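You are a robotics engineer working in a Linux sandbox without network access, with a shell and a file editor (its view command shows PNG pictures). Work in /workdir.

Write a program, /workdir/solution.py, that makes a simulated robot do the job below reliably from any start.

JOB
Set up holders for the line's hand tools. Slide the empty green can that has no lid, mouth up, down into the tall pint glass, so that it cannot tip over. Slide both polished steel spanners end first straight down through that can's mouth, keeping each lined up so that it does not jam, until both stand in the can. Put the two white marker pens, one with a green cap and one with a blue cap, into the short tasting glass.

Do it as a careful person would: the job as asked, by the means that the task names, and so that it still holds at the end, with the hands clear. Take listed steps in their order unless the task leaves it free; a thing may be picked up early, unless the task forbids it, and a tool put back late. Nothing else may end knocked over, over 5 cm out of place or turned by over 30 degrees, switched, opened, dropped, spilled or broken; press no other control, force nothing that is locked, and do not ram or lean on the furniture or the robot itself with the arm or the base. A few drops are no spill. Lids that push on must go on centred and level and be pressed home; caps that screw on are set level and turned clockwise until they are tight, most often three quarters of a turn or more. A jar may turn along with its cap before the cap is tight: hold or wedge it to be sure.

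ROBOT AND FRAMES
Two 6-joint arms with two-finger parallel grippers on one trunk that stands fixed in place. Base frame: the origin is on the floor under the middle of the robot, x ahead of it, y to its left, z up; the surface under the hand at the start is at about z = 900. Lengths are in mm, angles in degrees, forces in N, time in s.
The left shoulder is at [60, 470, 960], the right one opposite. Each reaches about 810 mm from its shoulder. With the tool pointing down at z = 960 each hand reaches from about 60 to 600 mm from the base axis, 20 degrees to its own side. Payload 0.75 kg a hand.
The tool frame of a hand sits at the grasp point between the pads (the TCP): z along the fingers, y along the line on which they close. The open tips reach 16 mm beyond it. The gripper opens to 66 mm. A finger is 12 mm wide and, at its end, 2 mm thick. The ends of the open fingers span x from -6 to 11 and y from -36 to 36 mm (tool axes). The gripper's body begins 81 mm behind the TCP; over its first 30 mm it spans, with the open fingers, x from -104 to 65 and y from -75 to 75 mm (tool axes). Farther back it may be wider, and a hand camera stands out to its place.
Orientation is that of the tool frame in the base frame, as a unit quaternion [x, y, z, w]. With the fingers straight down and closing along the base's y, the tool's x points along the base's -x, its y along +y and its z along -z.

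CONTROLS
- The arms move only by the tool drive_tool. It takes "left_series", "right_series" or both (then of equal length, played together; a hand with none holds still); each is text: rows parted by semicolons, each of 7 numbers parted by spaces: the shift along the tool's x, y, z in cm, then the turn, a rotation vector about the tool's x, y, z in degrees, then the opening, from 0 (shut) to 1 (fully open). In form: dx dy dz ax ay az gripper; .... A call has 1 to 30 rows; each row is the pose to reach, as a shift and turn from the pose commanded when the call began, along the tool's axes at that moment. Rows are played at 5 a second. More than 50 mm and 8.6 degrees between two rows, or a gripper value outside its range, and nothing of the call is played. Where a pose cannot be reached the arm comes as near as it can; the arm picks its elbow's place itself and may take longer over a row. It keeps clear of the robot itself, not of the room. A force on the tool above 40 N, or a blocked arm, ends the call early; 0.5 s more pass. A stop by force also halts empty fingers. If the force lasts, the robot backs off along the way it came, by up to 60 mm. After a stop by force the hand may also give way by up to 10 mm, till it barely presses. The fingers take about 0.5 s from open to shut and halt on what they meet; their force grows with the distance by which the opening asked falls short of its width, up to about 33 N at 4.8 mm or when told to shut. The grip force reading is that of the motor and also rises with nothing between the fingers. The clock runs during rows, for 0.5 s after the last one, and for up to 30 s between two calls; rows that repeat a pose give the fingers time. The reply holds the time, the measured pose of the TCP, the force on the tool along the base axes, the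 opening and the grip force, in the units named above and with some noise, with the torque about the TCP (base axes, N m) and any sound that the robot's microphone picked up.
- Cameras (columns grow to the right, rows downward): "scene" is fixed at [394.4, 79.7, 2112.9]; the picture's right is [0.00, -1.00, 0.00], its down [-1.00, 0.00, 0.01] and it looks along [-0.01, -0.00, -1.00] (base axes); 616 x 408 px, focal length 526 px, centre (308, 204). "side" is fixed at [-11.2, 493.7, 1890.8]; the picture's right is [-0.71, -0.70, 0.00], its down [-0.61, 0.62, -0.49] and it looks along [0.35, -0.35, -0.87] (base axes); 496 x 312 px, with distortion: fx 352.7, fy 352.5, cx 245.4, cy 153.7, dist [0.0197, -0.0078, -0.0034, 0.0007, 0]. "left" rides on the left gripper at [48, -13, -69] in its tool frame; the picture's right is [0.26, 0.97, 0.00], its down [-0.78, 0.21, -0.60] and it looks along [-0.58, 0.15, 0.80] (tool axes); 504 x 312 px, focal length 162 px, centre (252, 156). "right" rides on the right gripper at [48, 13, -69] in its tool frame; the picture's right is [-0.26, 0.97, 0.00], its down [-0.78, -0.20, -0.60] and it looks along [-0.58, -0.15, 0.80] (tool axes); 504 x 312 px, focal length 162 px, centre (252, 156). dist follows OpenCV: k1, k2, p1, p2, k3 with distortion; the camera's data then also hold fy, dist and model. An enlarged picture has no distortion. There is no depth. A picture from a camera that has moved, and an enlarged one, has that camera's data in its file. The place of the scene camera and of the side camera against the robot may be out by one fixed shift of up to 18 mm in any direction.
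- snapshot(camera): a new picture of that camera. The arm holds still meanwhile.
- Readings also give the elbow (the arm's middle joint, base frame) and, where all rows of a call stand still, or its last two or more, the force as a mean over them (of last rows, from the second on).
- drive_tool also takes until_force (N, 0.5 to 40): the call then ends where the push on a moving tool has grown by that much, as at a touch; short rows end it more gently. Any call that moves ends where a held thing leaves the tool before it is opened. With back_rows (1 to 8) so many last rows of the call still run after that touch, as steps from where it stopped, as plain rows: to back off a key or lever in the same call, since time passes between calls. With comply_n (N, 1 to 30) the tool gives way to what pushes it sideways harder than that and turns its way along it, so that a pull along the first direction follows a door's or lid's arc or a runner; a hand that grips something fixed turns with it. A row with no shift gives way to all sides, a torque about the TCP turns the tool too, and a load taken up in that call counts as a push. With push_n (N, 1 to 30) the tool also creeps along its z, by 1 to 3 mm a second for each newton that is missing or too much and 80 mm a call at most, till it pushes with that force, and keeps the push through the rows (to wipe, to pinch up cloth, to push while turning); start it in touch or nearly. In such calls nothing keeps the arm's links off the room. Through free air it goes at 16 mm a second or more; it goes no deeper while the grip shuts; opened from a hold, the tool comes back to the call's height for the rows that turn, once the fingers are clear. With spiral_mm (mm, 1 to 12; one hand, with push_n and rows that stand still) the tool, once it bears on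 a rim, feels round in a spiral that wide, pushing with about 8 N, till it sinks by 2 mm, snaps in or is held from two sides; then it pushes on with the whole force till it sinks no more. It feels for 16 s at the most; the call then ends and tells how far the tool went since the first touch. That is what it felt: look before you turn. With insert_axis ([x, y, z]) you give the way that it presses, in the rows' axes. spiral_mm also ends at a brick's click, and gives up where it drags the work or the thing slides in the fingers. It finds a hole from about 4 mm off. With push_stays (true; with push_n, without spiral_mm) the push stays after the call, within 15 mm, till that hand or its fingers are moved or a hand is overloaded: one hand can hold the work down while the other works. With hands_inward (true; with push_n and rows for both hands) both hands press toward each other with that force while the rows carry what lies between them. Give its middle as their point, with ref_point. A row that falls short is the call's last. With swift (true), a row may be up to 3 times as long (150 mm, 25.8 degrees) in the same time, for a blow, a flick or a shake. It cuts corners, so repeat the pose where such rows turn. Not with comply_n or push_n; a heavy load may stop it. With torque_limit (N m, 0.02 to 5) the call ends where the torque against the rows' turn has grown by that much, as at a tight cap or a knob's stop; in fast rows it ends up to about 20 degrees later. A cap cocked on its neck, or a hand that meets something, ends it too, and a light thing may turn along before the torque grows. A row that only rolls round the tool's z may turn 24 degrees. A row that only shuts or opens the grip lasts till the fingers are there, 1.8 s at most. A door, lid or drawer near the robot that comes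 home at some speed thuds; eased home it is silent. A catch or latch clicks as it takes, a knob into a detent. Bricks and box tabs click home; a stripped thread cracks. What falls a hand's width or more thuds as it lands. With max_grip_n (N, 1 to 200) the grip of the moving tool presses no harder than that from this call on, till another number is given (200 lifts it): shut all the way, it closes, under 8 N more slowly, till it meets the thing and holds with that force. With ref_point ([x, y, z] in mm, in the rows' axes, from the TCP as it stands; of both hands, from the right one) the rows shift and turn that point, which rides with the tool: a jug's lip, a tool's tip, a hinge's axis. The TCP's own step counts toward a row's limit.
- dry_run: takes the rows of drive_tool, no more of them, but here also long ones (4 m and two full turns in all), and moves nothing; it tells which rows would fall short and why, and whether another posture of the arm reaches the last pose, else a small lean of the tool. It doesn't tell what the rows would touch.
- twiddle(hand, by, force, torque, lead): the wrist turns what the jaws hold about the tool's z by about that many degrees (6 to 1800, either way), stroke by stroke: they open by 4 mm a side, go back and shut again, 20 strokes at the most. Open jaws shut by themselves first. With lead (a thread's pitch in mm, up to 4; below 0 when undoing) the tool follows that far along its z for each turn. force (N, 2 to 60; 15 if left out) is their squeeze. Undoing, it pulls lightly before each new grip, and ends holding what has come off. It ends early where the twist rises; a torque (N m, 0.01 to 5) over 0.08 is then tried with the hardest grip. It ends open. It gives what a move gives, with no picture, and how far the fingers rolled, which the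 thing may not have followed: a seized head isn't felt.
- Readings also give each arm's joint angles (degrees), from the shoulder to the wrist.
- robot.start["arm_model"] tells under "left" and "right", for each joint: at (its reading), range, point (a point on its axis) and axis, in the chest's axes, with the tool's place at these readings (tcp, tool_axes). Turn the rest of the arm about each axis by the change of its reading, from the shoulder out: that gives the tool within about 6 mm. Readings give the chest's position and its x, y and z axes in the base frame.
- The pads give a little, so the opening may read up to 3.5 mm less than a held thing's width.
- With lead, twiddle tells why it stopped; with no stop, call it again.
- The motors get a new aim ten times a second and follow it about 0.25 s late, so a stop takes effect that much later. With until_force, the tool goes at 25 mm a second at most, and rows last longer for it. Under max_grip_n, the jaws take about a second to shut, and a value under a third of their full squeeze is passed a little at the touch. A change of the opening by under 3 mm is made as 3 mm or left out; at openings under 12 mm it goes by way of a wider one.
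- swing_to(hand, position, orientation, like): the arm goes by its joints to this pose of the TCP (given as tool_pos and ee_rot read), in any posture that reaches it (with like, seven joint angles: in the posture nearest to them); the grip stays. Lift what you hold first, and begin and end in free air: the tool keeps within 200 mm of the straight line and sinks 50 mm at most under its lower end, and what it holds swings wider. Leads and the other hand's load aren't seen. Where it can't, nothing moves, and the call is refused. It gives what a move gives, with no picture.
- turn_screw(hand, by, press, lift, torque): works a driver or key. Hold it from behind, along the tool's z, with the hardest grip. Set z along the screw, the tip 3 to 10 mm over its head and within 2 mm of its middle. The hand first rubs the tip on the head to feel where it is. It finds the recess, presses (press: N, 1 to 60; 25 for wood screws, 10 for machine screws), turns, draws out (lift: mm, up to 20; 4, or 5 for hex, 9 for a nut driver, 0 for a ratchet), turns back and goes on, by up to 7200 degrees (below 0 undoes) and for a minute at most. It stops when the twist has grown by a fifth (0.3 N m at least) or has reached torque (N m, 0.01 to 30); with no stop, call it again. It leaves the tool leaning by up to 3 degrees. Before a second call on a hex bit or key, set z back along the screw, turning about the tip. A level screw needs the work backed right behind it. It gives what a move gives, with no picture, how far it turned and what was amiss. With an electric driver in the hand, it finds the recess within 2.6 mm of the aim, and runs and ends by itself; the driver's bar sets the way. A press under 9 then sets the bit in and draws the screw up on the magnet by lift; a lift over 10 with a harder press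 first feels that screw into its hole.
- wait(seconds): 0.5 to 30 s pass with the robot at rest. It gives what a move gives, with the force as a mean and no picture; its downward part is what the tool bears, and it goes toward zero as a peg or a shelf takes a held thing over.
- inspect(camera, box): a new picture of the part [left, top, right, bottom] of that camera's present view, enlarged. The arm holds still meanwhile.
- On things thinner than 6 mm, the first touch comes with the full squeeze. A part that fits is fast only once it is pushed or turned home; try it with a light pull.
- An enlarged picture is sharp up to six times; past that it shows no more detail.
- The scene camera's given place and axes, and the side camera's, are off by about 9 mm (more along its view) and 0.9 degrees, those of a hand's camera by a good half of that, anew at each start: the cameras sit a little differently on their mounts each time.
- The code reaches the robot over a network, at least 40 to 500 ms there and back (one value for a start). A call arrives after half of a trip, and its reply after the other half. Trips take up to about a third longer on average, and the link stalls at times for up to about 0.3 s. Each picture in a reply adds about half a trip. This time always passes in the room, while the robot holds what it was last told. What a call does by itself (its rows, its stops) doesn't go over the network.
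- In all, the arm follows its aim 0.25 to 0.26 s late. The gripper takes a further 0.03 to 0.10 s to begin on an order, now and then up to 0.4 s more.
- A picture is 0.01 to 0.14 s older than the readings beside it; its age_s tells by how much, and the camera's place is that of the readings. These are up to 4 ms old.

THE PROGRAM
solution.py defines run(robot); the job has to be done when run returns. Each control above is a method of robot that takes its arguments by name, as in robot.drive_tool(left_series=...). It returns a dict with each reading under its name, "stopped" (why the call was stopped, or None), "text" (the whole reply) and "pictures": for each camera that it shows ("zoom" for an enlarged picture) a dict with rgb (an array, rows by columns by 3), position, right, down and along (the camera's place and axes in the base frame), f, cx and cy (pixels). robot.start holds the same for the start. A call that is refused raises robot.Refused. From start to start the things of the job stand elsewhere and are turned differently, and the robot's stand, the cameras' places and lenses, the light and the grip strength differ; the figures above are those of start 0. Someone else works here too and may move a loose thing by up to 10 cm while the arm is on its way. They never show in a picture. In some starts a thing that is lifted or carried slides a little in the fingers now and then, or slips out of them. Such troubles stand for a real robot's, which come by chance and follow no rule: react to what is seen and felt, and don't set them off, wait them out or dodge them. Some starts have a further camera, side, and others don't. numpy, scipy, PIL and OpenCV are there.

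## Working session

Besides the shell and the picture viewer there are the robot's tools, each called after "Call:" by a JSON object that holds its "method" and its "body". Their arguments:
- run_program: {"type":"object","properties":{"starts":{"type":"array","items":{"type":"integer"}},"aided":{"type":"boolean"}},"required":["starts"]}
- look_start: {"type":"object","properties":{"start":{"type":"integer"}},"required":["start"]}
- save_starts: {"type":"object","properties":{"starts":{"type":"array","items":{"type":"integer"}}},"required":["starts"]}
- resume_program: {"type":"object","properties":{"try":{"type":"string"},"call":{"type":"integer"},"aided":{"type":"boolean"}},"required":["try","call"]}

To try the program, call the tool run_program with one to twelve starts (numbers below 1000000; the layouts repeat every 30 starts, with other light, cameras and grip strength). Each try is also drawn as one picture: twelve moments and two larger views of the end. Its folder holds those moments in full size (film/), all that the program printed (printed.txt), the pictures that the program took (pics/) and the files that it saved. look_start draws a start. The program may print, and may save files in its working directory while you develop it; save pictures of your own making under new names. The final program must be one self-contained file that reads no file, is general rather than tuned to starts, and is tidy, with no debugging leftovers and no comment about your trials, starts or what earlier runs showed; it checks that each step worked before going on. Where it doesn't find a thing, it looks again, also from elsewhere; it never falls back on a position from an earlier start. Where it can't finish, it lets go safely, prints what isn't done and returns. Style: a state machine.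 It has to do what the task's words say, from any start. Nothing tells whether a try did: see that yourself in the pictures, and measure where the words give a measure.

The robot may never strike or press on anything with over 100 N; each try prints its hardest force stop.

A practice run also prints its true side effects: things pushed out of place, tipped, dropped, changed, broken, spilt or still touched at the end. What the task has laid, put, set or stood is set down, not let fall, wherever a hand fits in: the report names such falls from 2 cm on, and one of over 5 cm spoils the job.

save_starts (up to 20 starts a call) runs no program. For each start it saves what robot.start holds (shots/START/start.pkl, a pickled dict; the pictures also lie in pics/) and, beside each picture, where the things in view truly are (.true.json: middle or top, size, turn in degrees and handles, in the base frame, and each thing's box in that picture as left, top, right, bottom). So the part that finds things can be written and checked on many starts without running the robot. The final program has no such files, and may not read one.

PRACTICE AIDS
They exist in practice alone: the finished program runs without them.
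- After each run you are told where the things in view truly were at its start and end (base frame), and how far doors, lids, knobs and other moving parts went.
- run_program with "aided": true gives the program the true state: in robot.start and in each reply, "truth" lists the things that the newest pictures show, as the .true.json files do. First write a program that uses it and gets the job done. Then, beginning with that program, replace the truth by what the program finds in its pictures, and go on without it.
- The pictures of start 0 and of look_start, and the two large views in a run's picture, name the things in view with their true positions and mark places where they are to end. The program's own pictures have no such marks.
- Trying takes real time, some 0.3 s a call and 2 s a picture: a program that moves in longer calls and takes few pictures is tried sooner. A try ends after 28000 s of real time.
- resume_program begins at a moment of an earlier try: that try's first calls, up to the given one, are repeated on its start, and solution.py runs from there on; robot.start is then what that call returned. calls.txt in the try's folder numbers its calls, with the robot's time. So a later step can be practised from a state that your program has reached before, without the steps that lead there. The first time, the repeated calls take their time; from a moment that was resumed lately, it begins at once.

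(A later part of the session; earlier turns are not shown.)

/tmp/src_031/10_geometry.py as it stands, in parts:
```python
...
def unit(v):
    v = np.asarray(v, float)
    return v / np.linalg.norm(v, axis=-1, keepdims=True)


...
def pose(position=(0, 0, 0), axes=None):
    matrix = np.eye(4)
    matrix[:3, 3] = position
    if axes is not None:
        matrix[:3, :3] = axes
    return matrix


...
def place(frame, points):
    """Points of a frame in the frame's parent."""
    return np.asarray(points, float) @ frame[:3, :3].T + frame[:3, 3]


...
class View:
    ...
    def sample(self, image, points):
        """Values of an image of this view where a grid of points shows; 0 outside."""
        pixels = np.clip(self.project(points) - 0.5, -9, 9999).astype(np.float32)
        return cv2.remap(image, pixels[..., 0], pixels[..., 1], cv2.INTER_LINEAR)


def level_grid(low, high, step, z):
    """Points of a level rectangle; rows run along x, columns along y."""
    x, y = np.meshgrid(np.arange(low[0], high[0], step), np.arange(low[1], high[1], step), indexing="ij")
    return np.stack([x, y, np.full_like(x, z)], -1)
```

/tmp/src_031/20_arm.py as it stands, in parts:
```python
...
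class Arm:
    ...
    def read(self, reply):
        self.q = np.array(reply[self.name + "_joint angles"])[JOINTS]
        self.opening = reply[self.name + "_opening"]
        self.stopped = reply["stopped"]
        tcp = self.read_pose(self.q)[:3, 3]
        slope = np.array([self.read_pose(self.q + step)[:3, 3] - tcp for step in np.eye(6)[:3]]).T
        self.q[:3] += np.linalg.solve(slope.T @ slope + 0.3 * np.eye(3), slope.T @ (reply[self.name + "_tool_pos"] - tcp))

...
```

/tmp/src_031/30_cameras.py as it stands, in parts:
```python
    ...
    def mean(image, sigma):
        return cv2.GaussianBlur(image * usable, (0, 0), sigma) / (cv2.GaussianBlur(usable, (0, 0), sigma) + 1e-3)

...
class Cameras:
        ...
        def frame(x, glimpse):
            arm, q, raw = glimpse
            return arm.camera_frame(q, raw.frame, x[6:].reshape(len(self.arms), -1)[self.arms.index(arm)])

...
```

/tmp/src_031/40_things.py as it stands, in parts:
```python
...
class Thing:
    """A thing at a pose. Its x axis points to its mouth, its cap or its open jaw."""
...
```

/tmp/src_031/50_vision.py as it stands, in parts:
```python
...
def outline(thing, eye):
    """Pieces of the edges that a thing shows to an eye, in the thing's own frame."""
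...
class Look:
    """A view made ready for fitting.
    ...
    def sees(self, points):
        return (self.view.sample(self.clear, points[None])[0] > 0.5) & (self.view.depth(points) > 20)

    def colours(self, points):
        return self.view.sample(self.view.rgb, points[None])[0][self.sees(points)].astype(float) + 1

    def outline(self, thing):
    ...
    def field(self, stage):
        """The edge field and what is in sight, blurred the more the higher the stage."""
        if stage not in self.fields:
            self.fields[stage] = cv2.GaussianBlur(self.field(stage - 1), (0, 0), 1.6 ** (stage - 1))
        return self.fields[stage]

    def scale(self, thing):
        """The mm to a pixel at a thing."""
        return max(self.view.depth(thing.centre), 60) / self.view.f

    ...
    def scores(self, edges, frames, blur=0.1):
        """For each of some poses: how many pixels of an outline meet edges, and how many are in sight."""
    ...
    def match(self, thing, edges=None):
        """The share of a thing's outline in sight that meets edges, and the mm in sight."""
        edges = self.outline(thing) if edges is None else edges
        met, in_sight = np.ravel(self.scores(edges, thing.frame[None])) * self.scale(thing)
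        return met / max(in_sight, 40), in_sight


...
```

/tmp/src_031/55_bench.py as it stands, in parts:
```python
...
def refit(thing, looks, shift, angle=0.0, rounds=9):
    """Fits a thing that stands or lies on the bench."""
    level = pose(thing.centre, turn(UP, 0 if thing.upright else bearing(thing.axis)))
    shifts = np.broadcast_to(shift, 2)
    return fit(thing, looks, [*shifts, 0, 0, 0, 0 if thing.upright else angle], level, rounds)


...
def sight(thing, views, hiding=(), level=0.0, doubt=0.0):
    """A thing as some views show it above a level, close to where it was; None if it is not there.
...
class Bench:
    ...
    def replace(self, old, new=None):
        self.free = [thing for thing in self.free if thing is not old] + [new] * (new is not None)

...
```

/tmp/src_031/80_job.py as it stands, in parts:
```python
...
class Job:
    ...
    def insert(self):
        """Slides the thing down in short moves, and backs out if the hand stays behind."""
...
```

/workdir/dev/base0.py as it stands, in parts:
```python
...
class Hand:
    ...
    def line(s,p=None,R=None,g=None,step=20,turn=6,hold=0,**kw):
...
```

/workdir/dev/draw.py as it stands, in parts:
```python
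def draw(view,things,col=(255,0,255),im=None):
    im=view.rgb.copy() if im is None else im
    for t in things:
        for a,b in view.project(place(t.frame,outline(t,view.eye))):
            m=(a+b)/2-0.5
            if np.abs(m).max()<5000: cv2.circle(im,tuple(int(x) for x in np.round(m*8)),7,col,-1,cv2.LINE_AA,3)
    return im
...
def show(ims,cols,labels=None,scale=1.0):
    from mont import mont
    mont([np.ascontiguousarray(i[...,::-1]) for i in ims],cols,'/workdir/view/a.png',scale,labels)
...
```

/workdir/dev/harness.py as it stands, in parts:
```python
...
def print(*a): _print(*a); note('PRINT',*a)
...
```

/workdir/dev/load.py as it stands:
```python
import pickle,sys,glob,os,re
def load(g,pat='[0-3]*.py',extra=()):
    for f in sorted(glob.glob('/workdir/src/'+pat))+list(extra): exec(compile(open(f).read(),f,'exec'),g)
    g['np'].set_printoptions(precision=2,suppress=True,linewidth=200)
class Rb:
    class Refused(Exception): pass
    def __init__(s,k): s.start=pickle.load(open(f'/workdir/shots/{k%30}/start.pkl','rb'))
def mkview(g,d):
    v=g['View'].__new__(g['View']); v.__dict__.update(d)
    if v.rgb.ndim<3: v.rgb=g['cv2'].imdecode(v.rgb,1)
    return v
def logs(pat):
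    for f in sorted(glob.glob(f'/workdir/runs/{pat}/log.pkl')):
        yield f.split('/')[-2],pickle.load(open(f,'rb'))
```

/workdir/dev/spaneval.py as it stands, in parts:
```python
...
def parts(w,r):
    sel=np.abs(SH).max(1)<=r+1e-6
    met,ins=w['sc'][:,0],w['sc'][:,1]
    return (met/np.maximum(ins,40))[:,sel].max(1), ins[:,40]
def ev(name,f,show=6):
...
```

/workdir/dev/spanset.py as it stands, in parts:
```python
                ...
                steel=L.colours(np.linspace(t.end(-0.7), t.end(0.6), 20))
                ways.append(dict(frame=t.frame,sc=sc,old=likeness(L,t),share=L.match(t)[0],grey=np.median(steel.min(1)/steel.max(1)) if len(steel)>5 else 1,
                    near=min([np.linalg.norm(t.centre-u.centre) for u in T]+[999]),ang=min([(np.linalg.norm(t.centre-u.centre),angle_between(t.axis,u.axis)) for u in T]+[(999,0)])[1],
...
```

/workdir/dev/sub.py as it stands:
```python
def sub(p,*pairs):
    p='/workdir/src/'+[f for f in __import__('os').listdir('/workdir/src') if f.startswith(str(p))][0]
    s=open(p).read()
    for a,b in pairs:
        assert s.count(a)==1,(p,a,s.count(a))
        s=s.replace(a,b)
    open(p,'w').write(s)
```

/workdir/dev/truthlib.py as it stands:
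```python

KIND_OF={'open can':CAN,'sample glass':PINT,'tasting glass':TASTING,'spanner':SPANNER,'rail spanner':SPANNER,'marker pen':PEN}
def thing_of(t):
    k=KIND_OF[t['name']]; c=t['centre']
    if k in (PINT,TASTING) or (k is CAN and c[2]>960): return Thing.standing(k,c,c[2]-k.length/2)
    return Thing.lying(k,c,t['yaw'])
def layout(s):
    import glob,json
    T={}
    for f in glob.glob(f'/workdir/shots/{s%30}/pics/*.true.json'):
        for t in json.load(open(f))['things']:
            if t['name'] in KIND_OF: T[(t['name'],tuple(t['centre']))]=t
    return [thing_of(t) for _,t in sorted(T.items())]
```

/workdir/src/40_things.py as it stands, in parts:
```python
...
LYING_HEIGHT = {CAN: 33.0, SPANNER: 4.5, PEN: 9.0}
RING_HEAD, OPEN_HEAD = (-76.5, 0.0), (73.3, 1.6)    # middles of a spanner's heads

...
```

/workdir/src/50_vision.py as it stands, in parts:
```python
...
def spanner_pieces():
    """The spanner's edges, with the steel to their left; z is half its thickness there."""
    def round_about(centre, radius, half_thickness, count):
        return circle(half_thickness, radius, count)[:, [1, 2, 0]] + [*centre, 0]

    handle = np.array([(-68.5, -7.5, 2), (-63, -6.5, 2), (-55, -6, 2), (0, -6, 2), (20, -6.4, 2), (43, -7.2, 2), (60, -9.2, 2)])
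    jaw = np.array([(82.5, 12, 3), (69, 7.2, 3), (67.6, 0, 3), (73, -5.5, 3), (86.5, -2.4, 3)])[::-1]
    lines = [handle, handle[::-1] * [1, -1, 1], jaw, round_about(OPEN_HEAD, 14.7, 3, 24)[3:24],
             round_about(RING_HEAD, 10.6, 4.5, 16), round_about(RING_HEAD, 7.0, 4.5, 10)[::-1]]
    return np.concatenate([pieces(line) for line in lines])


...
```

View /workdir/view/a.png

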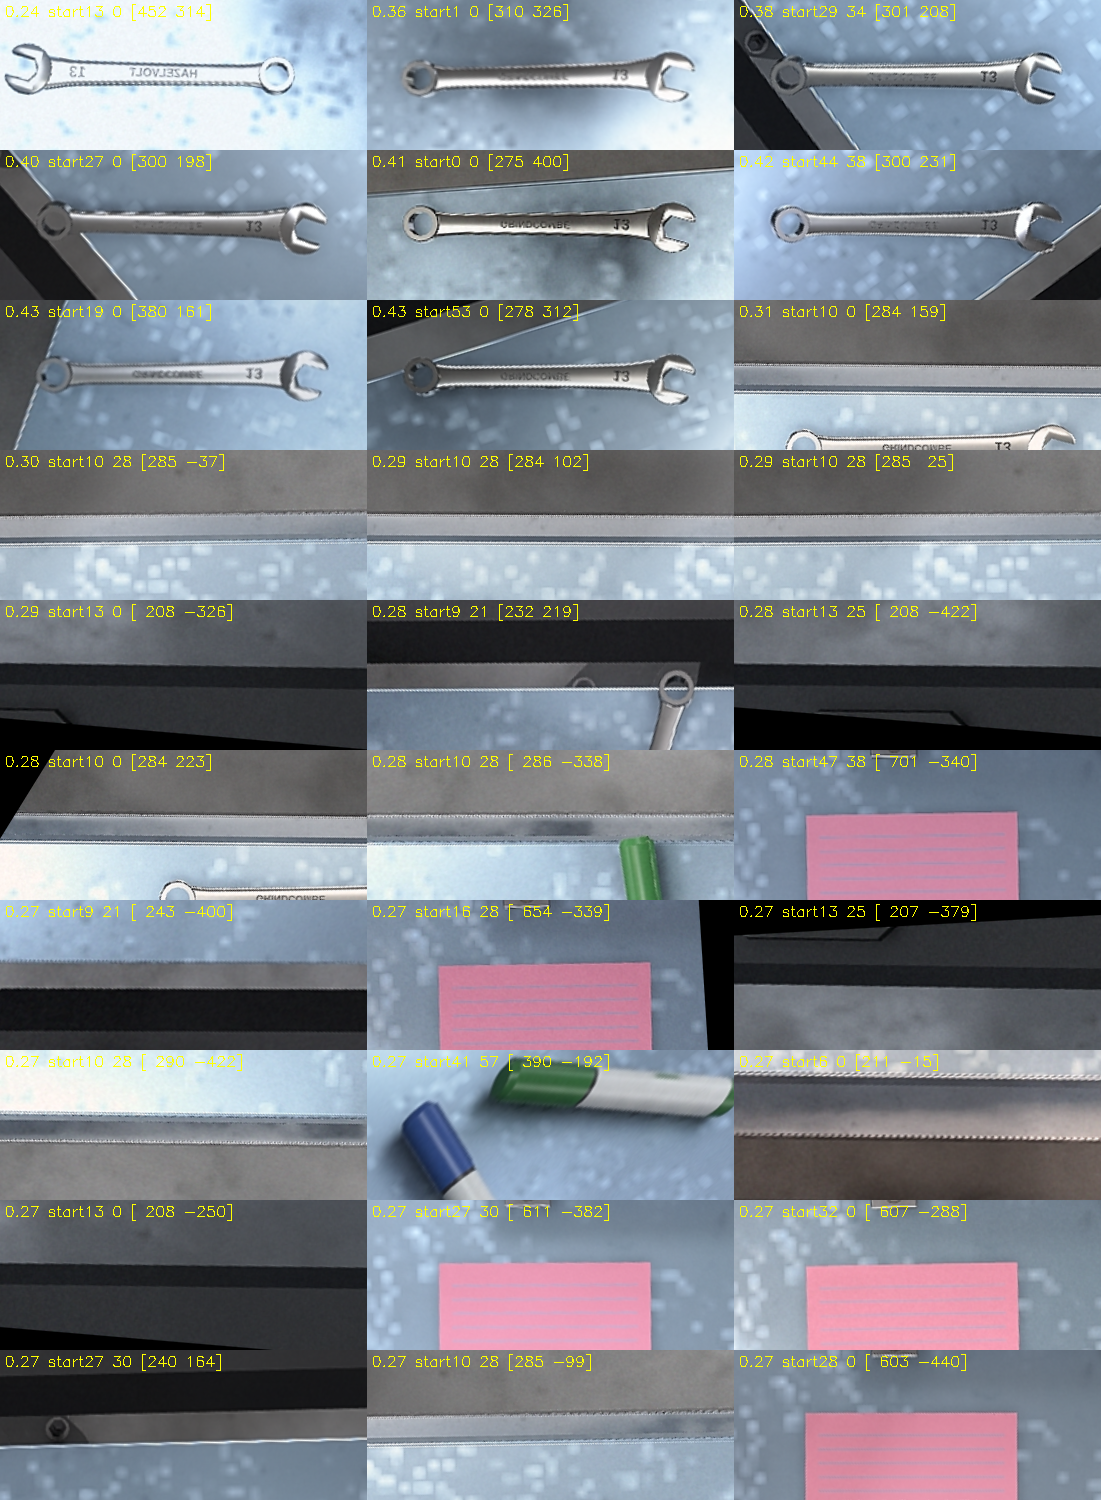

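```bash
cd /workdir && cat > dev/spanre.py <<'E'
import sys; sys.path.insert(0,'/workdir/dev')
from load import *
load(globals(),pat='[0-6]*.py',extra=['/workdir/dev/truthlib.py'])
SH=np.array([(a,b) for a in np.arange(-2,2.1,.5) for b in np.arange(-2,2.1,.5)])
for f in sorted(glob.glob('/tmp/span/*.pkl')):
    V=pickle.load(open(f,'rb'))
    if not V: continue
    (n,d),=logs(V[0]['run'])
    for e in V:
        s=d['shots'][e['shot']]; v=mkview(globals(),s['view'])
        L=Look(v,[Thing(CAN,fr) for k,fr in s['drawn'] if k=='can'])
        for c in e['cands']:
            for w in c['ways']:
                t=Thing(SPANNER,w['frame']); edges=outline(t,v.eye); x,y=edges[:,0,:2].T
                cross=np.abs(unit(edges[:,1]-edges[:,0])[:,0])<0.85
                fr=np.array([t.frame@pose([a,b,0]) for a,b in SH])
                w['cr']=np.array([L.scores(edges[p&cross],fr) for p in (x>55,x<-64)])*L.scale(t)
    pickle.dump(V,open(f,'wb'))
E
python3 dev/spanre.py; cat > /tmp/t.py <<'E'
import sys; sys.path.insert(0,'/workdir/dev')
from spaneval import *
def cr(w,r):
    sel=np.abs(SH).max(1)<=r+1e-6
    met,ins=w['cr'][:,0],w['cr'][:,1]
    return (met/np.maximum(ins,40))[:,sel].max(1)
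def crs(w,r):
    sel=np.abs(SH).max(1)<=r+1e-6
    met,ins=w['cr'][:,0],w['cr'][:,1]
    return met[:,sel].max(1).sum()/max(ins[:,40].sum(),110)
for r in (0,0.5,1,1.5):
    ev(f'cross geo{r}',lambda w:float(np.prod(np.maximum(cr(w,r),0.01))**0.5),0)
    ev(f'cross sum{r}',lambda w:float(crs(w,r)),0)
    ev(f'cross sum*share{r}',lambda w:float(max(0,crs(w,r)*w['share'])**.5),0)
    ev(f'cross sum*sides{r}',lambda w:float(max(0,crs(w,r)*np.prod(np.maximum(parts(w,r)[0][2:],0))**.5)**.5),0)
E
python3 /tmp/t.py
```

```text
cross geo0 n 132 131 1848 true [0.03, 0.14, 0.15, 0.17, 0.18, 0.18, 0.18, 0.19] false [0.17, 0.16, 0.16, 0.16, 0.16, 0.16, 0.16, 0.16] wrong []
cross sum0 n 130 131 1851 true [0.17, 0.18, 0.19, 0.19, 0.19, 0.19, 0.19, 0.2] false [0.24, 0.24, 0.2, 0.2, 0.2, 0.2, 0.19, 0.19] wrong [(0.01, '024_start13', 0), (0.16, '026_start6', 0), (0.16, '026_start6', 0)]
cross sum*share0 n 131 131 1851 true [0.25, 0.26, 0.27, 0.27, 0.29, 0.29, 0.3, 0.31] false [0.27, 0.27, 0.25, 0.24, 0.24, 0.24, 0.24, 0.24] wrong [(0.07, '024_start13', 0)]
cross sum*sides0 n 131 131 1848 true [0.28, 0.28, 0.31, 0.31, 0.33, 0.35, 0.35, 0.35] false [0.3, 0.3, 0.3, 0.3, 0.3, 0.3, 0.3, 0.3] wrong [(0.09, '024_start13', 0)]
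cross geo0.5 n 132 131 1848 true [0.03, 0.18, 0.18, 0.19, 0.2, 0.21, 0.22, 0.22] false [0.18, 0.18, 0.18, 0.18, 0.18, 0.18, 0.18, 0.18] wrong []
cross sum0.5 n 132 131 1851 true [0.04, 0.19, 0.2, 0.2, 0.21, 0.21, 0.22, 0.23] false [0.25, 0.24, 0.21, 0.2, 0.2, 0.2, 0.2, 0.2] wrong []
cross sum*share0.5 n 132 131 1851 true [0.11, 0.27, 0.28, 0.29, 0.3, 0.31, 0.32, 0.32] false [0.27, 0.27, 0.25, 0.25, 0.25, 0.25, 0.25, 0.25] wrong []
cross sum*sides0.5 n 132 131 1848 true [0.14, 0.32, 0.32, 0.35, 0.36, 0.36, 0.37, 0.37] false [0.33, 0.33, 0.33, 0.32, 0.32, 0.32, 0.32, 0.32] wrong []
cross geo1 n 133 131 1848 true [0.03, 0.18, 0.19, 0.2, 0.22, 0.22, 0.23, 0.23] false [0.19, 0.19, 0.19, 0.19, 0.19, 0.19, 0.19, 0.18] wrong []
cross sum1 n 133 131 1851 true [0.06, 0.2, 0.2, 0.21, 0.22, 0.22, 0.22, 0.23] false [0.25, 0.25, 0.21, 0.21, 0.2, 0.2, 0.2, 0.2] wrong []
cross sum*share1 n 132 131 1851 true [0.13, 0.27, 0.28, 0.29, 0.31, 0.32, 0.33, 0.33] false [0.28, 0.28, 0.26, 0.26, 0.25, 0.25, 0.25, 0.25] wrong []
cross sum*sides1 n 132 131 1848 true [0.19, 0.34, 0.34, 0.37, 0.37, 0.37, 0.38, 0.38] false [0.34, 0.34, 0.34, 0.33, 0.33, 0.33, 0.33, 0.33] wrong []
cross geo1.5 n 133 131 1850 true [0.07, 0.18, 0.19, 0.23, 0.23, 0.23, 0.23, 0.24] false [0.2, 0.19, 0.19, 0.19, 0.19, 0.19, 0.19, 0.19] wrong []
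cross sum1.5 n 133 131 1851 true [0.07, 0.2, 0.21, 0.23, 0.23, 0.24, 0.24, 0.25] false [0.26, 0.26, 0.21, 0.21, 0.21, 0.2, 0.2, 0.2] wrong []
cross sum*share1.5 n 133 131 1851 true [0.15, 0.27, 0.28, 0.29, 0.32, 0.33, 0.33, 0.33] false [0.28, 0.28, 0.26, 0.26, 0.26, 0.26, 0.26, 0.25] wrong []
cross sum*sides1.5 n 133 131 1848 true [0.21, 0.34, 0.36, 0.37, 0.38, 0.39, 0.39, 0.4] false [0.35, 0.35, 0.34, 0.34, 0.34, 0.34, 0.34, 0.34] wrong []
```

```bash
cd /workdir && cat > /tmp/t.py <<'E'
import sys; sys.path.insert(0,'/workdir/dev')
from load import *
from spaneval import D,parts
load(globals(),pat='[0-6]*.py',extra=['/workdir/dev/truthlib.py','/workdir/dev/draw.py'])
f=lambda w:float(np.prod(np.maximum(parts(w,1)[0],0.01))**0.25)
g=level_grid((-95,-20),(95,22),0.125,0)
acc=0;accg=0;n=0;last=None; S=[]
for e in D:
    if e['hand']: continue
    for c in e['cands']:
        w=max(c['ways'],key=f)
        if w['near']<16 and w['ang']<8 and f(w)>0.35:
            if last!=e['run']: (nm,d),=logs(e['run']); last=e['run']
            v=mkview(globals(),d['shots'][e['shot']]['view']); L=Look(v)
            S.append((e['run'],e['shot'],w['frame']))
            P=place(w['frame'],g+[0,0,2*np.sign(w['frame'][2,2])])
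            fl=v.sample(L.field(0),P)
            acc=acc+np.hypot(fl[...,0],fl[...,1]); im=v.sample(v.rgb,P).astype(float); accg=accg+(im[...,0]-im[...,2]); n+=1
print(n,sum(s[2][2,2]>0 for s in S))
ims=[]
for a in (acc/n*330,(accg/n+40)*5):
    im=np.uint8(np.clip(np.dstack([a.T]*3),0,255)).copy()
    for p in SPANNER_PIECES:
        q=((p[:,:2]-[-95,-20])/0.125).astype(int); cv2.line(im,tuple(map(int,q[0])),tuple(map(int,q[1])),(255,0,0),1)
    ims.append(im)
show(ims,1,['',''],1.0)
E
python3 /tmp/t.py
```

```text
206 206
```

View /workdir/view/a.png

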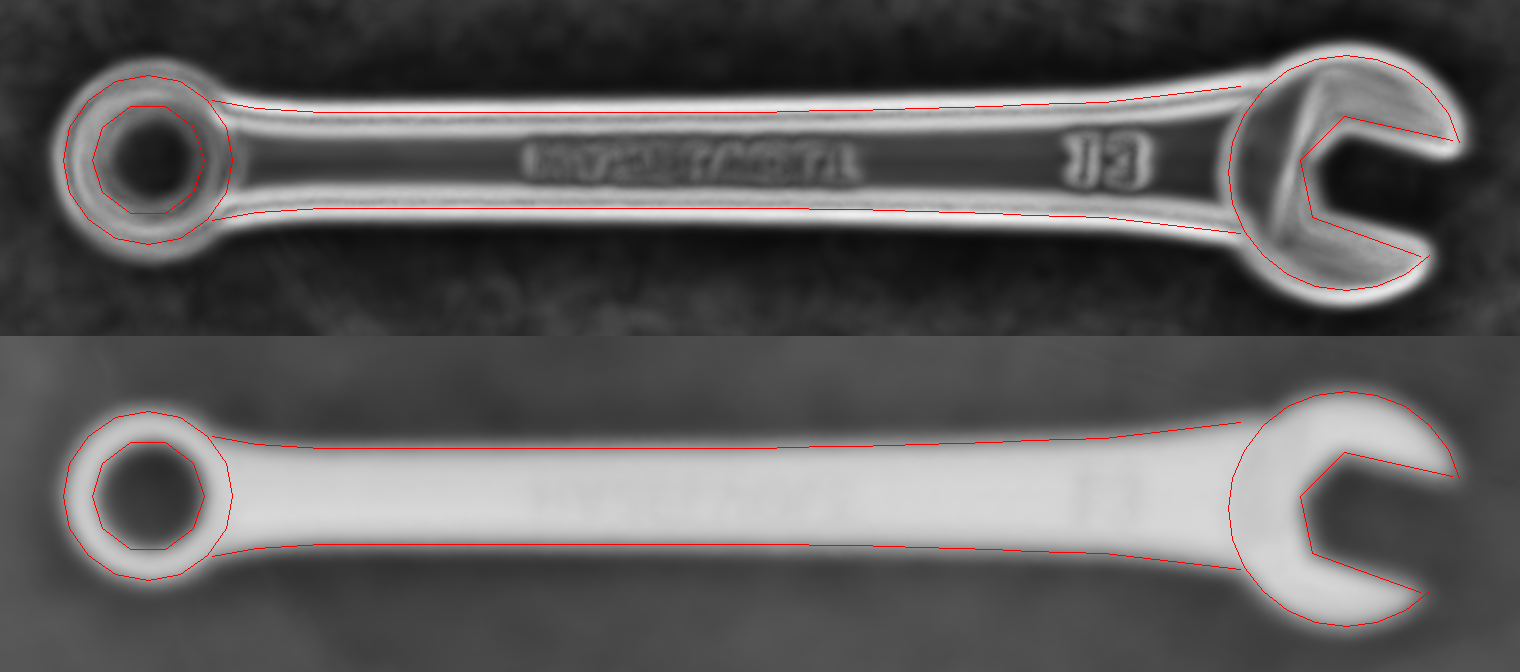

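```bash
cd /workdir && python3 - <<'E'
import sys; sys.path.insert(0,'/workdir/dev')
from sub import sub
sub('50',("[(-68.5, -7.5, 2), (-63, -6.5, 2), (-55, -6, 2), (0, -6, 2), (20, -6.4, 2), (43, -7.2, 2), (60, -9.2, 2)]","[(-68, -7.8, 2), (-63, -6.8, 2), (-55, -6.4, 2), (0, -6.4, 2), (20, -6.8, 2), (43, -7.8, 2), (62, -10.3, 2)]"),
 ("(82.5, 12, 3), (69, 7.2, 3), (67.6, 0, 3), (73, -5.5, 3), (86.5, -2.4, 3)","(82.5, 11.6, 3), (69.5, 6.9, 3), (68.2, 0, 3), (73, -5.1, 3), (86.5, -1.9, 3)"),
 ("OPEN_HEAD, 14.7, 3, 24","OPEN_HEAD, 15.2, 3, 24"),("RING_HEAD, 10.6, 4.5, 16","RING_HEAD, 10.9, 4.5, 16"),("RING_HEAD, 7.0, 4.5, 10","RING_HEAD, 6.8, 4.5, 10"))
sub('40',("(-76.5, 0.0), (73.3, 1.6)","(-76.2, 0.0), (73.1, 1.6)"))
s=open('dev/spanset.py').read()
s=s.replace("ways.append(dict(frame=t.frame,sc=sc,","""mid=edges.mean(1); left=np.cross(UP,unit(edges[:,1]-edges[:,0]+1e-9)); flat=np.linalg.norm(left,axis=1)>0.5
                blur=cv2.GaussianBlur(v.rgb,(0,0),1.0) if 'blur' not in s else s['blur']; s['blur']=blur
                io=[v.sample(blur,place(t.frame,mid+k*left)[None])[0].astype(float) for k in (2.2,-2.5)]
                ok=flat&L.sees(place(t.frame,mid))
                ways.append(dict(frame=t.frame,sc=sc,io=np.float16([i[ok] for i in io]),mid=np.float16(mid[ok]),""")
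open('dev/spanset.py','w').write(s)
E
mv /tmp/span /tmp/span_old; export OMP_NUM_THREADS=1 OPENBLAS_NUM_THREADS=1; (timeout 570 python3 dev/spanset.py '031_*' '023_*' '022_*' > /tmp/s1.txt 2>&1 &  timeout 570 python3 dev/spanset.py '026_*' '024_*' > /tmp/s2.txt 2>&1; wait); cat /tmp/s1.txt /tmp/s2.txt | wc -l; python3 dev/spaneval.py | grep -v "^   "
```

```text
41
old n 132 131 1796 true [0.14, 0.32, 0.34, 0.34, 0.34, 0.35, 0.36, 0.36] false [0.4, 0.4, 0.39, 0.39, 0.39, 0.39, 0.39, 0.39] wrong [(0.22, '023_start7', 0)]
geo0 n 132 131 1797 true [0.28, 0.29, 0.3, 0.32, 0.32, 0.32, 0.32, 0.32] false [0.33, 0.29, 0.28, 0.28, 0.28, 0.28, 0.28, 0.28] wrong []
heads0 n 132 131 1798 true [0.2, 0.2, 0.21, 0.22, 0.24, 0.24, 0.26, 0.26] false [0.33, 0.26, 0.26, 0.22, 0.22, 0.21, 0.21, 0.2] wrong []
geo0.5 n 132 131 1798 true [0.3, 0.31, 0.32, 0.35, 0.35, 0.37, 0.37, 0.37] false [0.36, 0.33, 0.33, 0.31, 0.3, 0.3, 0.3, 0.29] wrong []
heads0.5 n 132 131 1798 true [0.21, 0.23, 0.24, 0.24, 0.24, 0.25, 0.27, 0.28] false [0.33, 0.26, 0.26, 0.23, 0.23, 0.23, 0.21, 0.21] wrong []
geo1 n 132 131 1798 true [0.33, 0.33, 0.34, 0.36, 0.37, 0.38, 0.38, 0.39] false [0.38, 0.35, 0.35, 0.32, 0.31, 0.3, 0.3, 0.3] wrong []
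heads1 n 132 131 1798 true [0.22, 0.24, 0.24, 0.25, 0.25, 0.27, 0.27, 0.28] false [0.33, 0.26, 0.26, 0.23, 0.23, 0.23, 0.21, 0.21] wrong []
geo1.5 n 132 131 1798 true [0.36, 0.36, 0.37, 0.38, 0.38, 0.38, 0.4, 0.4] false [0.4, 0.35, 0.35, 0.33, 0.33, 0.31, 0.31, 0.31] wrong []
heads1.5 n 132 131 1798 true [0.24, 0.24, 0.24, 0.25, 0.27, 0.27, 0.27, 0.28] false [0.33, 0.26, 0.26, 0.23, 0.23, 0.23, 0.22, 0.21] wrong []
```

```bash
cd /workdir && cat > /tmp/t.py <<'E'
import sys; sys.path.insert(0,'/workdir/dev')
from spaneval import *
def warm(w,thr,mode):
    io=w['io'].astype(float)+8; x,y=w['mid'][:,:2].astype(float).T
    if not len(x): return np.zeros(4)
    c=(io[...,0]-io[...,2])/io.sum(-1); d=c[0]-c[1]
    P=[x>62,x<-66,(abs(x)<60)&(y>0),(abs(x)<60)&(y<0)]
    return np.array([ (np.clip(d[p]/thr,-1 if mode else 0,1).sum()/max(p.sum(),10)) for p in P])
geo=lambda w:float(np.prod(np.maximum(parts(w,1)[0],0.01))**0.25)
for thr in (0.01,0.02,0.04):
  for mode in (0,1):
    ev(f'warm mean {thr} {mode}',lambda w:float(warm(w,thr,mode).mean()),0)
    ev(f'warm+geo {thr} {mode}',lambda w:float(0.6*geo(w)+0.3*warm(w,thr,mode).mean()),0)
ev('x',lambda w:float(0.6*geo(w)+0.3*warm(w,0.02,1).mean()),6)
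E
python3 /tmp/t.py
```

```text
warm mean 0.01 0 n 129 131 1796 true [0.25, 0.25, 0.31, 0.31, 0.31, 0.32, 0.32, 0.33] false [0.72, 0.71, 0.71, 0.7, 0.7, 0.69, 0.69, 0.68] wrong [(0.37, '024_start13', 0), (0.34, '026_start0', 0), (0.37, '026_start0', 23), (0.3, '026_start1', 0), (0.22, '031_start58', 0), (0.22, '031_start58', 38)]
warm+geo 0.01 0 n 132 131 1796 true [0.35, 0.35, 0.36, 0.38, 0.38, 0.39, 0.41, 0.41] false [0.4, 0.4, 0.4, 0.38, 0.37, 0.37, 0.37, 0.36] wrong []
warm mean 0.01 1 n 129 131 1796 true [-0.2, -0.11, -0.08, -0.07, -0.05, -0.03, -0.02, 0.01] false [0.67, 0.65, 0.63, 0.62, 0.62, 0.62, 0.61, 0.61] wrong [(-0.14, '024_start13', 0), (-0.15, '024_start15', 0), (-0.03, '026_start1', 0), (-0.05, '026_start22', 0), (-0.12, '031_start58', 0), (-0.14, '031_start58', 38)]
warm+geo 0.01 1 n 132 131 1796 true [0.17, 0.17, 0.22, 0.26, 0.27, 0.27, 0.28, 0.28] false [0.38, 0.38, 0.38, 0.36, 0.36, 0.35, 0.34, 0.34] wrong []
warm mean 0.02 0 n 129 131 1794 true [0.18, 0.18, 0.22, 0.23, 0.26, 0.26, 0.27, 0.28] false [0.66, 0.62, 0.62, 0.61, 0.61, 0.61, 0.61, 0.61] wrong [(0.25, '026_start0', 0), (0.27, '026_start0', 23), (0.2, '026_start1', 0), (0.16, '031_start58', 0), (0.17, '031_start58', 38)]
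warm+geo 0.02 0 n 132 131 1796 true [0.34, 0.34, 0.35, 0.35, 0.35, 0.37, 0.4, 0.4] false [0.38, 0.38, 0.37, 0.36, 0.35, 0.34, 0.33, 0.33] wrong []
warm mean 0.02 1 n 130 131 1796 true [-0.06, -0.04, -0.02, -0.02, -0.01, 0.02, 0.02, 0.04] false [0.58, 0.58, 0.55, 0.55, 0.55, 0.54, 0.54, 0.54] wrong [(-0.02, '026_start1', 0), (-0.06, '031_start58', 0), (-0.07, '031_start58', 38)]
warm+geo 0.02 1 n 132 131 1796 true [0.23, 0.23, 0.26, 0.29, 0.29, 0.3, 0.31, 0.31] false [0.36, 0.36, 0.36, 0.34, 0.34, 0.32, 0.32, 0.32] wrong []
warm mean 0.04 0 n 129 131 1795 true [0.12, 0.12, 0.12, 0.15, 0.18, 0.18, 0.2, 0.22] false [0.49, 0.49, 0.49, 0.49, 0.49, 0.49, 0.48, 0.48] wrong [(0.14, '026_start0', 0), (0.15, '026_start0', 23), (0.13, '026_start1', 0), (0.11, '031_start58', 0), (0.11, '031_start58', 38)]
warm+geo 0.04 0 n 132 131 1796 true [0.32, 0.34, 0.34, 0.34, 0.34, 0.36, 0.39, 0.39] false [0.33, 0.33, 0.32, 0.32, 0.32, 0.3, 0.3, 0.3] wrong []
warm mean 0.04 1 n 130 131 1796 true [0.02, 0.03, 0.03, 0.04, 0.04, 0.05, 0.06, 0.07] false [0.45, 0.45, 0.45, 0.45, 0.44, 0.44, 0.44, 0.44] wrong [(0.01, '026_start1', 0), (-0.01, '031_start58', 0), (-0.02, '031_start58', 38)]
warm+geo 0.04 1 n 132 131 1796 true [0.27, 0.27, 0.28, 0.3, 0.31, 0.32, 0.33, 0.33] false [0.32, 0.32, 0.31, 0.31, 0.3, 0.29, 0.29, 0.28] wrong []
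x n 132 131 1796 true [0.23, 0.23, 0.26, 0.29, 0.29, 0.3, 0.31, 0.31] false [0.36, 0.36, 0.36, 0.34, 0.34, 0.32, 0.32, 0.32] wrong []
    0.23 031_start58 0 False [490, 180] [0.7  0.26 0.65 0.76] [107. 125. 132. 131.]
    0.23 031_start58 38 False [490, 180] [0.7  0.26 0.65 0.76] [107. 125. 132. 131.]
    0.26 026_start1 0 False [430, 220] [0.61 0.15 0.75 0.76] [110. 126. 129. 126.]
    0.29 024_start13 0 False [470, 310] [0.69 0.3  0.76 0.75] [111. 125. 135. 130.]
    0.29 026_start22 34 False [270, 210] [0.56 0.21 0.75 0.73] [107. 127. 134. 131.]
    0.3 026_start22 0 False [270, 210] [0.56 0.21 0.74 0.72] [107. 127. 134. 131.]
    0.36 026_start27 0 False [240, 224] [0.11 0.25 0.68 0.77] [108. 129. 132. 131.]
    0.36 026_start27 0 False [240, 224] [0.11 0.25 0.67 0.77] [108. 129. 132. 131.]
    0.36 031_start29 34 False [236, 238] [0.09 0.22 0.75 0.72] [109. 124. 133. 132.]
    0.34 024_start12 63 True [235, -160] [0.45 0.19 0.35 0.69] [ 28. 167. 122. 127.]
    0.34 026_start27 30 False [240, 163] [0.12 0.2  0.54 0.78] [107. 124. 132. 131.]
    0.32 024_start12 63 True [243, 424] [0.15 0.08 0.68 0.74] [108. 129. 132. 132.]
```

```bash
cd /workdir && python3 - <<'E'
s=open('dev/spanre.py').read()
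s=s.replace("w['cr']=np.array([L.scores(edges[p&cross],fr) for p in (x>55,x<-64)])*L.scale(t)","""fr=np.array([t.frame@pose([a,0,0]) for a in (-14,-11,-8,-5,5,8,11,14)])
                w['al']=np.array([L.scores(edges[p],fr) for p in (x>60,x<-64)])*L.scale(t)""")
open('dev/spanre.py','w').write(s)
E
python3 dev/spanre.py; cat > /tmp/t.py <<'E'
import sys; sys.path.insert(0,'/workdir/dev')
from spaneval import *
def hd(w,r):
    sel=np.abs(SH).max(1)<=r+1e-6
    met,ins=w['sc'][:2,0],w['sc'][:2,1]
    return (met[:,sel].max(1)-w['al'][:,0].mean(1)), ins[:,40]
def heads(w,r):
    m,i=hd(w,r); return float(m.sum()/max(i.sum(),200))
sides=lambda w,r:float(np.prod(np.maximum(parts(w,r)[0][2:],0))**.5)
for r in (0,0.5,1,1.5):
    ev(f'heads{r}',lambda w:heads(w,r),0)
    ev(f'heads*share{r}',lambda w:float(max(0,heads(w,r)*w['share']))**.5,0)
    ev(f'heads*sides{r}',lambda w:float(max(0,heads(w,r)*sides(w,r)))**.5,0)
ev('x',lambda w:float(max(0,heads(w,1)*w['share']))**.5,6)
E
python3 /tmp/t.py
```

```text
heads0 n 132 131 1798 true [0.2, 0.2, 0.2, 0.2, 0.21, 0.23, 0.23, 0.24] false [0.24, 0.24, 0.19, 0.19, 0.18, 0.16, 0.16, 0.15] wrong []
heads*share0 n 132 131 1798 true [0.26, 0.26, 0.27, 0.27, 0.28, 0.28, 0.28, 0.29] false [0.27, 0.27, 0.22, 0.22, 0.22, 0.21, 0.21, 0.21] wrong []
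heads*sides0 n 132 131 1798 true [0.27, 0.29, 0.29, 0.3, 0.3, 0.3, 0.31, 0.32] false [0.27, 0.25, 0.25, 0.25, 0.25, 0.25, 0.25, 0.24] wrong []
heads0.5 n 132 131 1798 true [0.2, 0.22, 0.22, 0.22, 0.23, 0.23, 0.24, 0.24] false [0.25, 0.25, 0.21, 0.19, 0.19, 0.16, 0.16, 0.16] wrong []
heads*share0.5 n 132 131 1798 true [0.26, 0.27, 0.28, 0.28, 0.29, 0.29, 0.29, 0.3] false [0.27, 0.27, 0.22, 0.22, 0.22, 0.22, 0.22, 0.22] wrong []
heads*sides0.5 n 132 131 1798 true [0.28, 0.31, 0.32, 0.33, 0.34, 0.34, 0.35, 0.36] false [0.31, 0.29, 0.29, 0.26, 0.26, 0.26, 0.26, 0.26] wrong []
heads1 n 132 131 1798 true [0.21, 0.23, 0.23, 0.23, 0.24, 0.24, 0.25, 0.25] false [0.25, 0.25, 0.22, 0.19, 0.19, 0.16, 0.16, 0.16] wrong []
heads*share1 n 132 131 1798 true [0.27, 0.28, 0.28, 0.29, 0.29, 0.29, 0.3, 0.31] false [0.27, 0.27, 0.22, 0.22, 0.22, 0.22, 0.22, 0.22] wrong []
heads*sides1 n 132 131 1798 true [0.32, 0.33, 0.34, 0.34, 0.36, 0.36, 0.37, 0.37] false [0.31, 0.31, 0.31, 0.27, 0.26, 0.26, 0.26, 0.26] wrong []
heads1.5 n 132 131 1798 true [0.23, 0.23, 0.24, 0.24, 0.24, 0.25, 0.25, 0.26] false [0.25, 0.25, 0.22, 0.19, 0.19, 0.16, 0.16, 0.16] wrong []
heads*share1.5 n 132 131 1798 true [0.28, 0.28, 0.29, 0.29, 0.29, 0.29, 0.3, 0.31] false [0.27, 0.27, 0.23, 0.22, 0.22, 0.22, 0.22, 0.22] wrong []
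heads*sides1.5 n 132 131 1798 true [0.35, 0.35, 0.36, 0.36, 0.37, 0.37, 0.37, 0.38] false [0.32, 0.31, 0.31, 0.27, 0.27, 0.27, 0.27, 0.27] wrong []
x n 132 131 1798 true [0.27, 0.28, 0.28, 0.29, 0.29, 0.29, 0.3, 0.31] false [0.27, 0.27, 0.22, 0.22, 0.22, 0.22, 0.22, 0.22] wrong []
    0.27 026_start27 0 False [300, 200] [0.3  0.2  0.65 0.3 ] [110. 126. 132. 131.]
    0.28 026_start1 34 False [310, 330] [0.42 0.14 0.68 0.31] [108. 129. 127. 124.]
    0.28 031_start53 0 False [280, 310] [0.33 0.14 0.73 0.51] [108. 127. 132. 128.]
    0.29 026_start1 0 False [310, 330] [0.44 0.13 0.67 0.36] [108. 129. 127. 124.]
    0.29 031_start44 0 False [300, 230] [0.31 0.25 0.54 0.45] [110. 128. 128. 124.]
    0.29 031_start53 38 False [280, 310] [0.33 0.19 0.8  0.58] [108. 127. 132. 128.]
    0.27 024_start15 0 False [257, 223] [0.16 0.34 0.71 0.02] [110. 125. 131. 127.]
    0.27 024_start15 17 False [257, 223] [0.16 0.34 0.71 0.01] [110. 125. 131. 127.]
    0.22 024_start16 0 False [290, 210] [0.15 0.36 0.02 0.43] [107. 129. 131. 130.]
    0.22 026_start27 0 False [240, 224] [0.11 0.25 0.68 0.77] [108. 129. 132. 131.]
    0.22 026_start27 0 False [240, 224] [0.11 0.25 0.67 0.77] [108. 129. 132. 131.]
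    0.22 031_start29 34 False [236, 238] [0.08 0.2  0.72 0.76] [110. 124. 135. 130.]
```

```bash
cd /workdir && python3 - <<'E'
import sys; sys.path.insert(0,'/workdir/dev')
from sub import sub
sub('50',("""        edges, steel = outline(thing, eye), look.colours(np.linspace(thing.end(-0.7), thing.end(0.6), 20))
        if len(steel) > 5 and np.median(steel.min(1) / steel.max(1)) < 0.6:
            return 0.0
        x, y = edges[:, 0, :2].T
        parts = [(1.3, x > 60), (3.0, x < -64), (2.2, (np.abs(x) < 60) & (y > 0)), (2.2, (np.abs(x) < 60) & (y < 0))]
        matches = [(gain, *look.match(thing, edges[part])) for gain, part in parts]
        return min([share] + [gain * met for gain, met, in_sight in matches if in_sight > 60])
""","""        steel = look.colours(np.linspace(thing.end(-0.7), thing.end(0.6), 20))
        if len(steel) > 5 and np.median(steel.min(1) / steel.max(1)) < 0.6:
            return 0.0
        return math.sqrt(max(share, 0) * max(head_match(look, thing), 0))
"""),
("""def likeness(look, thing):""","""def head_match(look, spanner):
    \"\"\"How much better a spanner's heads meet edges in their place than slid along it, as a straight edge lets them.\"\"\"
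    shifts = [(x, y, 0) for x in (0, -1, 1) for y in (0, -1, 1)] + [(x, 0, 0) for x in (-14, -11, -8, -5, 5, 8, 11, 14)]
    edges, frames = look.outline(spanner), np.array([spanner.frame @ pose(shift) for shift in shifts])
    heads = np.array([look.scores(edges[sign * edges[:, 0, 0] > 62], frames) for sign in (-1, 1)]) * look.scale(spanner)
    met, in_sight = heads[:, 0], heads[:, 1, 0]
    return (met[:, :9].max(1) - met[:, 9:].mean(1)).sum() / max(in_sight.sum(), 160)


def likeness(look, thing):"""),
("""    def match(self, thing, edges=None):
        \"\"\"The share of a thing's outline in sight that meets edges, and the mm in sight.\"\"\"
        edges = self.outline(thing) if edges is None else edges
        met, in_sight = np.ravel(self.scores(edges, thing.frame[None])) * self.scale(thing)""","""    def match(self, thing):
        \"\"\"The share of a thing's outline in sight that meets edges, and the mm in sight.\"\"\"
        met, in_sight = np.ravel(self.scores(self.outline(thing), thing.frame[None])) * self.scale(thing)"""))
E
cat > /tmp/t.py <<'E'
import sys; sys.path.insert(0,'/workdir/dev')
from load import *
load(globals(),pat='[0-6]*.py',extra=['/workdir/dev/truthlib.py'])
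R=[]
for pat in ('031_*','026_*','024_*','023_*'):
  for n,d in logs(pat):
    for c in d.get('calls',[]):
        if c['name']=='sight' and c['state']=='APPROACH' and c['thing'][0]=='spanner':
            v=mkview(globals(),d['shots'][c['ids'][0]]['view']); L=Look(v); t=Thing(SPANNER,c['thing'][1]); u=refit(t,[L],6,3)
            T=[x for x in d['shots'][c['ids'][0]]['truth'] if 'spanner' in x['name']]
            near=min([np.linalg.norm(x['centre']-u.centre) for x in T]+[999])
            R.append((round(likeness(L,u),2),round(float(L.match(u)[0]),2),round(float(head_match(L,u)),2),n,c['ids'][0],int(near),bool(c['res']),bool(v.eye[2]<1800)))
R.sort()
print([r for r in R if r[5]<16][:10]); print([r for r in R if r[5]>=16][-8:]); print(len(R),np.median([r[0] for r in R]))
E
python3 /tmp/t.py
```

```text
[(0.1, 0.19, 0.06, '031_start34', 40, 5, False, True), (0.11, 0.17, 0.07, '031_start34', 44, 4, True, True), (0.11, 0.25, 0.05, '031_start58', 40, 3, True, True), (0.12, 0.23, 0.06, '031_start47', 40, 1, True, True), (0.13, 0.25, 0.07, '026_start28', 48, 3, True, True), (0.14, 0.26, 0.07, '024_start8', 15, 6, True, True), (0.14, 0.27, 0.07, '031_start34', 43, 2, True, True), (0.14, 0.29, 0.07, '023_start7', 34, 11, True, True), (0.15, 0.26, 0.09, '031_start34', 39, 5, True, True), (0.15, 0.29, 0.08, '026_start28', 47, 3, True, True)]
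[(0.12, 0.27, 0.05, '031_start41', 62, 310, False, True), (0.15, 0.25, 0.09, '031_start41', 47, 312, False, False), (0.15, 0.25, 0.09, '031_start41', 51, 312, False, False), (0.15, 0.25, 0.09, '031_start41', 67, 312, False, False), (0.15, 0.26, 0.09, '031_start41', 71, 312, False, False), (0.16, 0.26, 0.09, '031_start41', 59, 312, False, False), (0.16, 0.26, 0.1, '031_start41', 55, 312, False, False), (0.16, 0.26, 0.1, '031_start41', 63, 311, False, False)]
237 0.23
```

```bash
cd /workdir && python3 - <<'E'
import sys; sys.path.insert(0,'/workdir/dev')
from sub import sub
sub('50',*[(b,a) for a,b in [("[(-68.5, -7.5, 2), (-63, -6.5, 2), (-55, -6, 2), (0, -6, 2), (20, -6.4, 2), (43, -7.2, 2), (60, -9.2, 2)]","[(-68, -7.8, 2), (-63, -6.8, 2), (-55, -6.4, 2), (0, -6.4, 2), (20, -6.8, 2), (43, -7.8, 2), (62, -10.3, 2)]"),
 ("(82.5, 12, 3), (69, 7.2, 3), (67.6, 0, 3), (73, -5.5, 3), (86.5, -2.4, 3)","(82.5, 11.6, 3), (69.5, 6.9, 3), (68.2, 0, 3), (73, -5.1, 3), (86.5, -1.9, 3)"),
 ("OPEN_HEAD, 14.7, 3, 24","OPEN_HEAD, 15.2, 3, 24"),("RING_HEAD, 10.6, 4.5, 16","RING_HEAD, 10.9, 4.5, 16"),("RING_HEAD, 7.0, 4.5, 10","RING_HEAD, 6.8, 4.5, 10")]])
sub('40',("(-76.2, 0.0), (73.1, 1.6)","(-76.5, 0.0), (73.3, 1.6)"))
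E
cp /tmp/t.py dev/spanapp.py; python3 /tmp/t.py & mv /tmp/span /tmp/span_new; mv /tmp/span_old /tmp/span; python3 dev/spanre.py; wait; cat > /tmp/t2.py <<'E'
import sys; sys.path.insert(0,'/workdir/dev')
from spaneval import *
def hd(w,r):
    sel=np.abs(SH).max(1)<=r+1e-6
    met,ins=w['sc'][:2,0],w['sc'][:2,1]
    return (met[:,sel].max(1)-w['al'][:,0].mean(1)), ins[:,40]
def heads(w,r):
    m,i=hd(w,r); return float(m.sum()/max(i.sum(),160))
ev('h',lambda w:heads(w,1),0)
ev('x',lambda w:float(max(0,heads(w,1)*w['share']))**.5,6)
E
python3 /tmp/t2.py
```

```text
[(0.14, 0.24, 0.08, '031_start34', 40, 4, False, True), (0.14, 0.25, 0.08, '031_start34', 44, 4, True, True), (0.14, 0.28, 0.07, '031_start47', 40, 1, True, True), (0.16, 0.29, 0.09, '023_start4', 18, 5, True, True), (0.16, 0.31, 0.08, '024_start8', 15, 5, True, True), (0.16, 0.39, 0.06, '031_start38', 21, 10, True, True), (0.17, 0.28, 0.11, '031_start34', 43, 3, True, True), (0.17, 0.37, 0.08, '024_start17', 28, 4, True, True), (0.17, 0.37, 0.08, '026_start28', 47, 2, True, True), (0.17, 0.39, 0.07, '026_start28', 48, 3, True, True)]
[(0.13, 0.26, 0.06, '031_start41', 62, 310, False, True), (0.15, 0.22, 0.1, '031_start41', 63, 312, False, False), (0.15, 0.22, 0.11, '031_start41', 67, 312, False, False), (0.15, 0.23, 0.09, '031_start41', 51, 312, False, False), (0.16, 0.23, 0.11, '031_start41', 47, 312, False, False), (0.16, 0.23, 0.11, '031_start41', 55, 312, False, False), (0.16, 0.24, 0.11, '031_start41', 59, 312, False, False), (0.16, 0.24, 0.11, '031_start41', 71, 312, False, False)]
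237 0.25
h n 131 131 1850 true [0.22, 0.23, 0.24, 0.24, 0.26, 0.26, 0.27, 0.27] false [0.27, 0.27, 0.19, 0.19, 0.18, 0.18, 0.18, 0.17] wrong [(0.09, '024_start13', 0)]
x n 131 131 1850 true [0.28, 0.29, 0.32, 0.33, 0.33, 0.33, 0.34, 0.34] false [0.29, 0.29, 0.22, 0.22, 0.22, 0.22, 0.22, 0.22] wrong [(0.19, '024_start13', 0)]
    0.28 026_start1 0 False [310, 330] [0.39 0.14 0.68 0.46] [110. 129. 121. 118.]
    0.29 026_start1 34 False [310, 330] [0.4  0.15 0.73 0.42] [110. 129. 121. 118.]
    0.32 026_start27 0 False [300, 200] [0.35 0.2  0.59 0.64] [112. 126. 126. 125.]
    0.33 024_start11 0 False [340, 330] [0.28 0.26 0.76 0.66] [113. 129. 122. 119.]
    0.33 024_start11 15 False [340, 330] [0.29 0.26 0.76 0.65] [113. 129. 122. 119.]
    0.33 026_start19 0 False [380, 160] [0.39 0.24 0.54 0.7 ] [112. 126. 124. 120.]
    0.29 024_start15 0 False [258, 222] [0.11 0.39 0.72 0.02] [113. 125. 125. 121.]
    0.29 024_start15 17 False [258, 222] [0.11 0.39 0.72 0.01] [113. 125. 125. 121.]
    0.22 024_start12 61 True [394, -37] [0.   0.12 0.56 0.45] [  0. 126. 128. 129.]
    0.22 031_start41 44 False [610, -339] [0.   0.16 0.55 0.87] [  0. 123. 112.  99.]
    0.22 031_start41 45 True [390, -191] [0.2  0.31 0.2  0.4 ] [163. 147. 158. 144.]
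    0.22 031_start41 49 True [390, -192] [0.2  0.31 0.2  0.4 ] [162. 146. 157. 144.]
```

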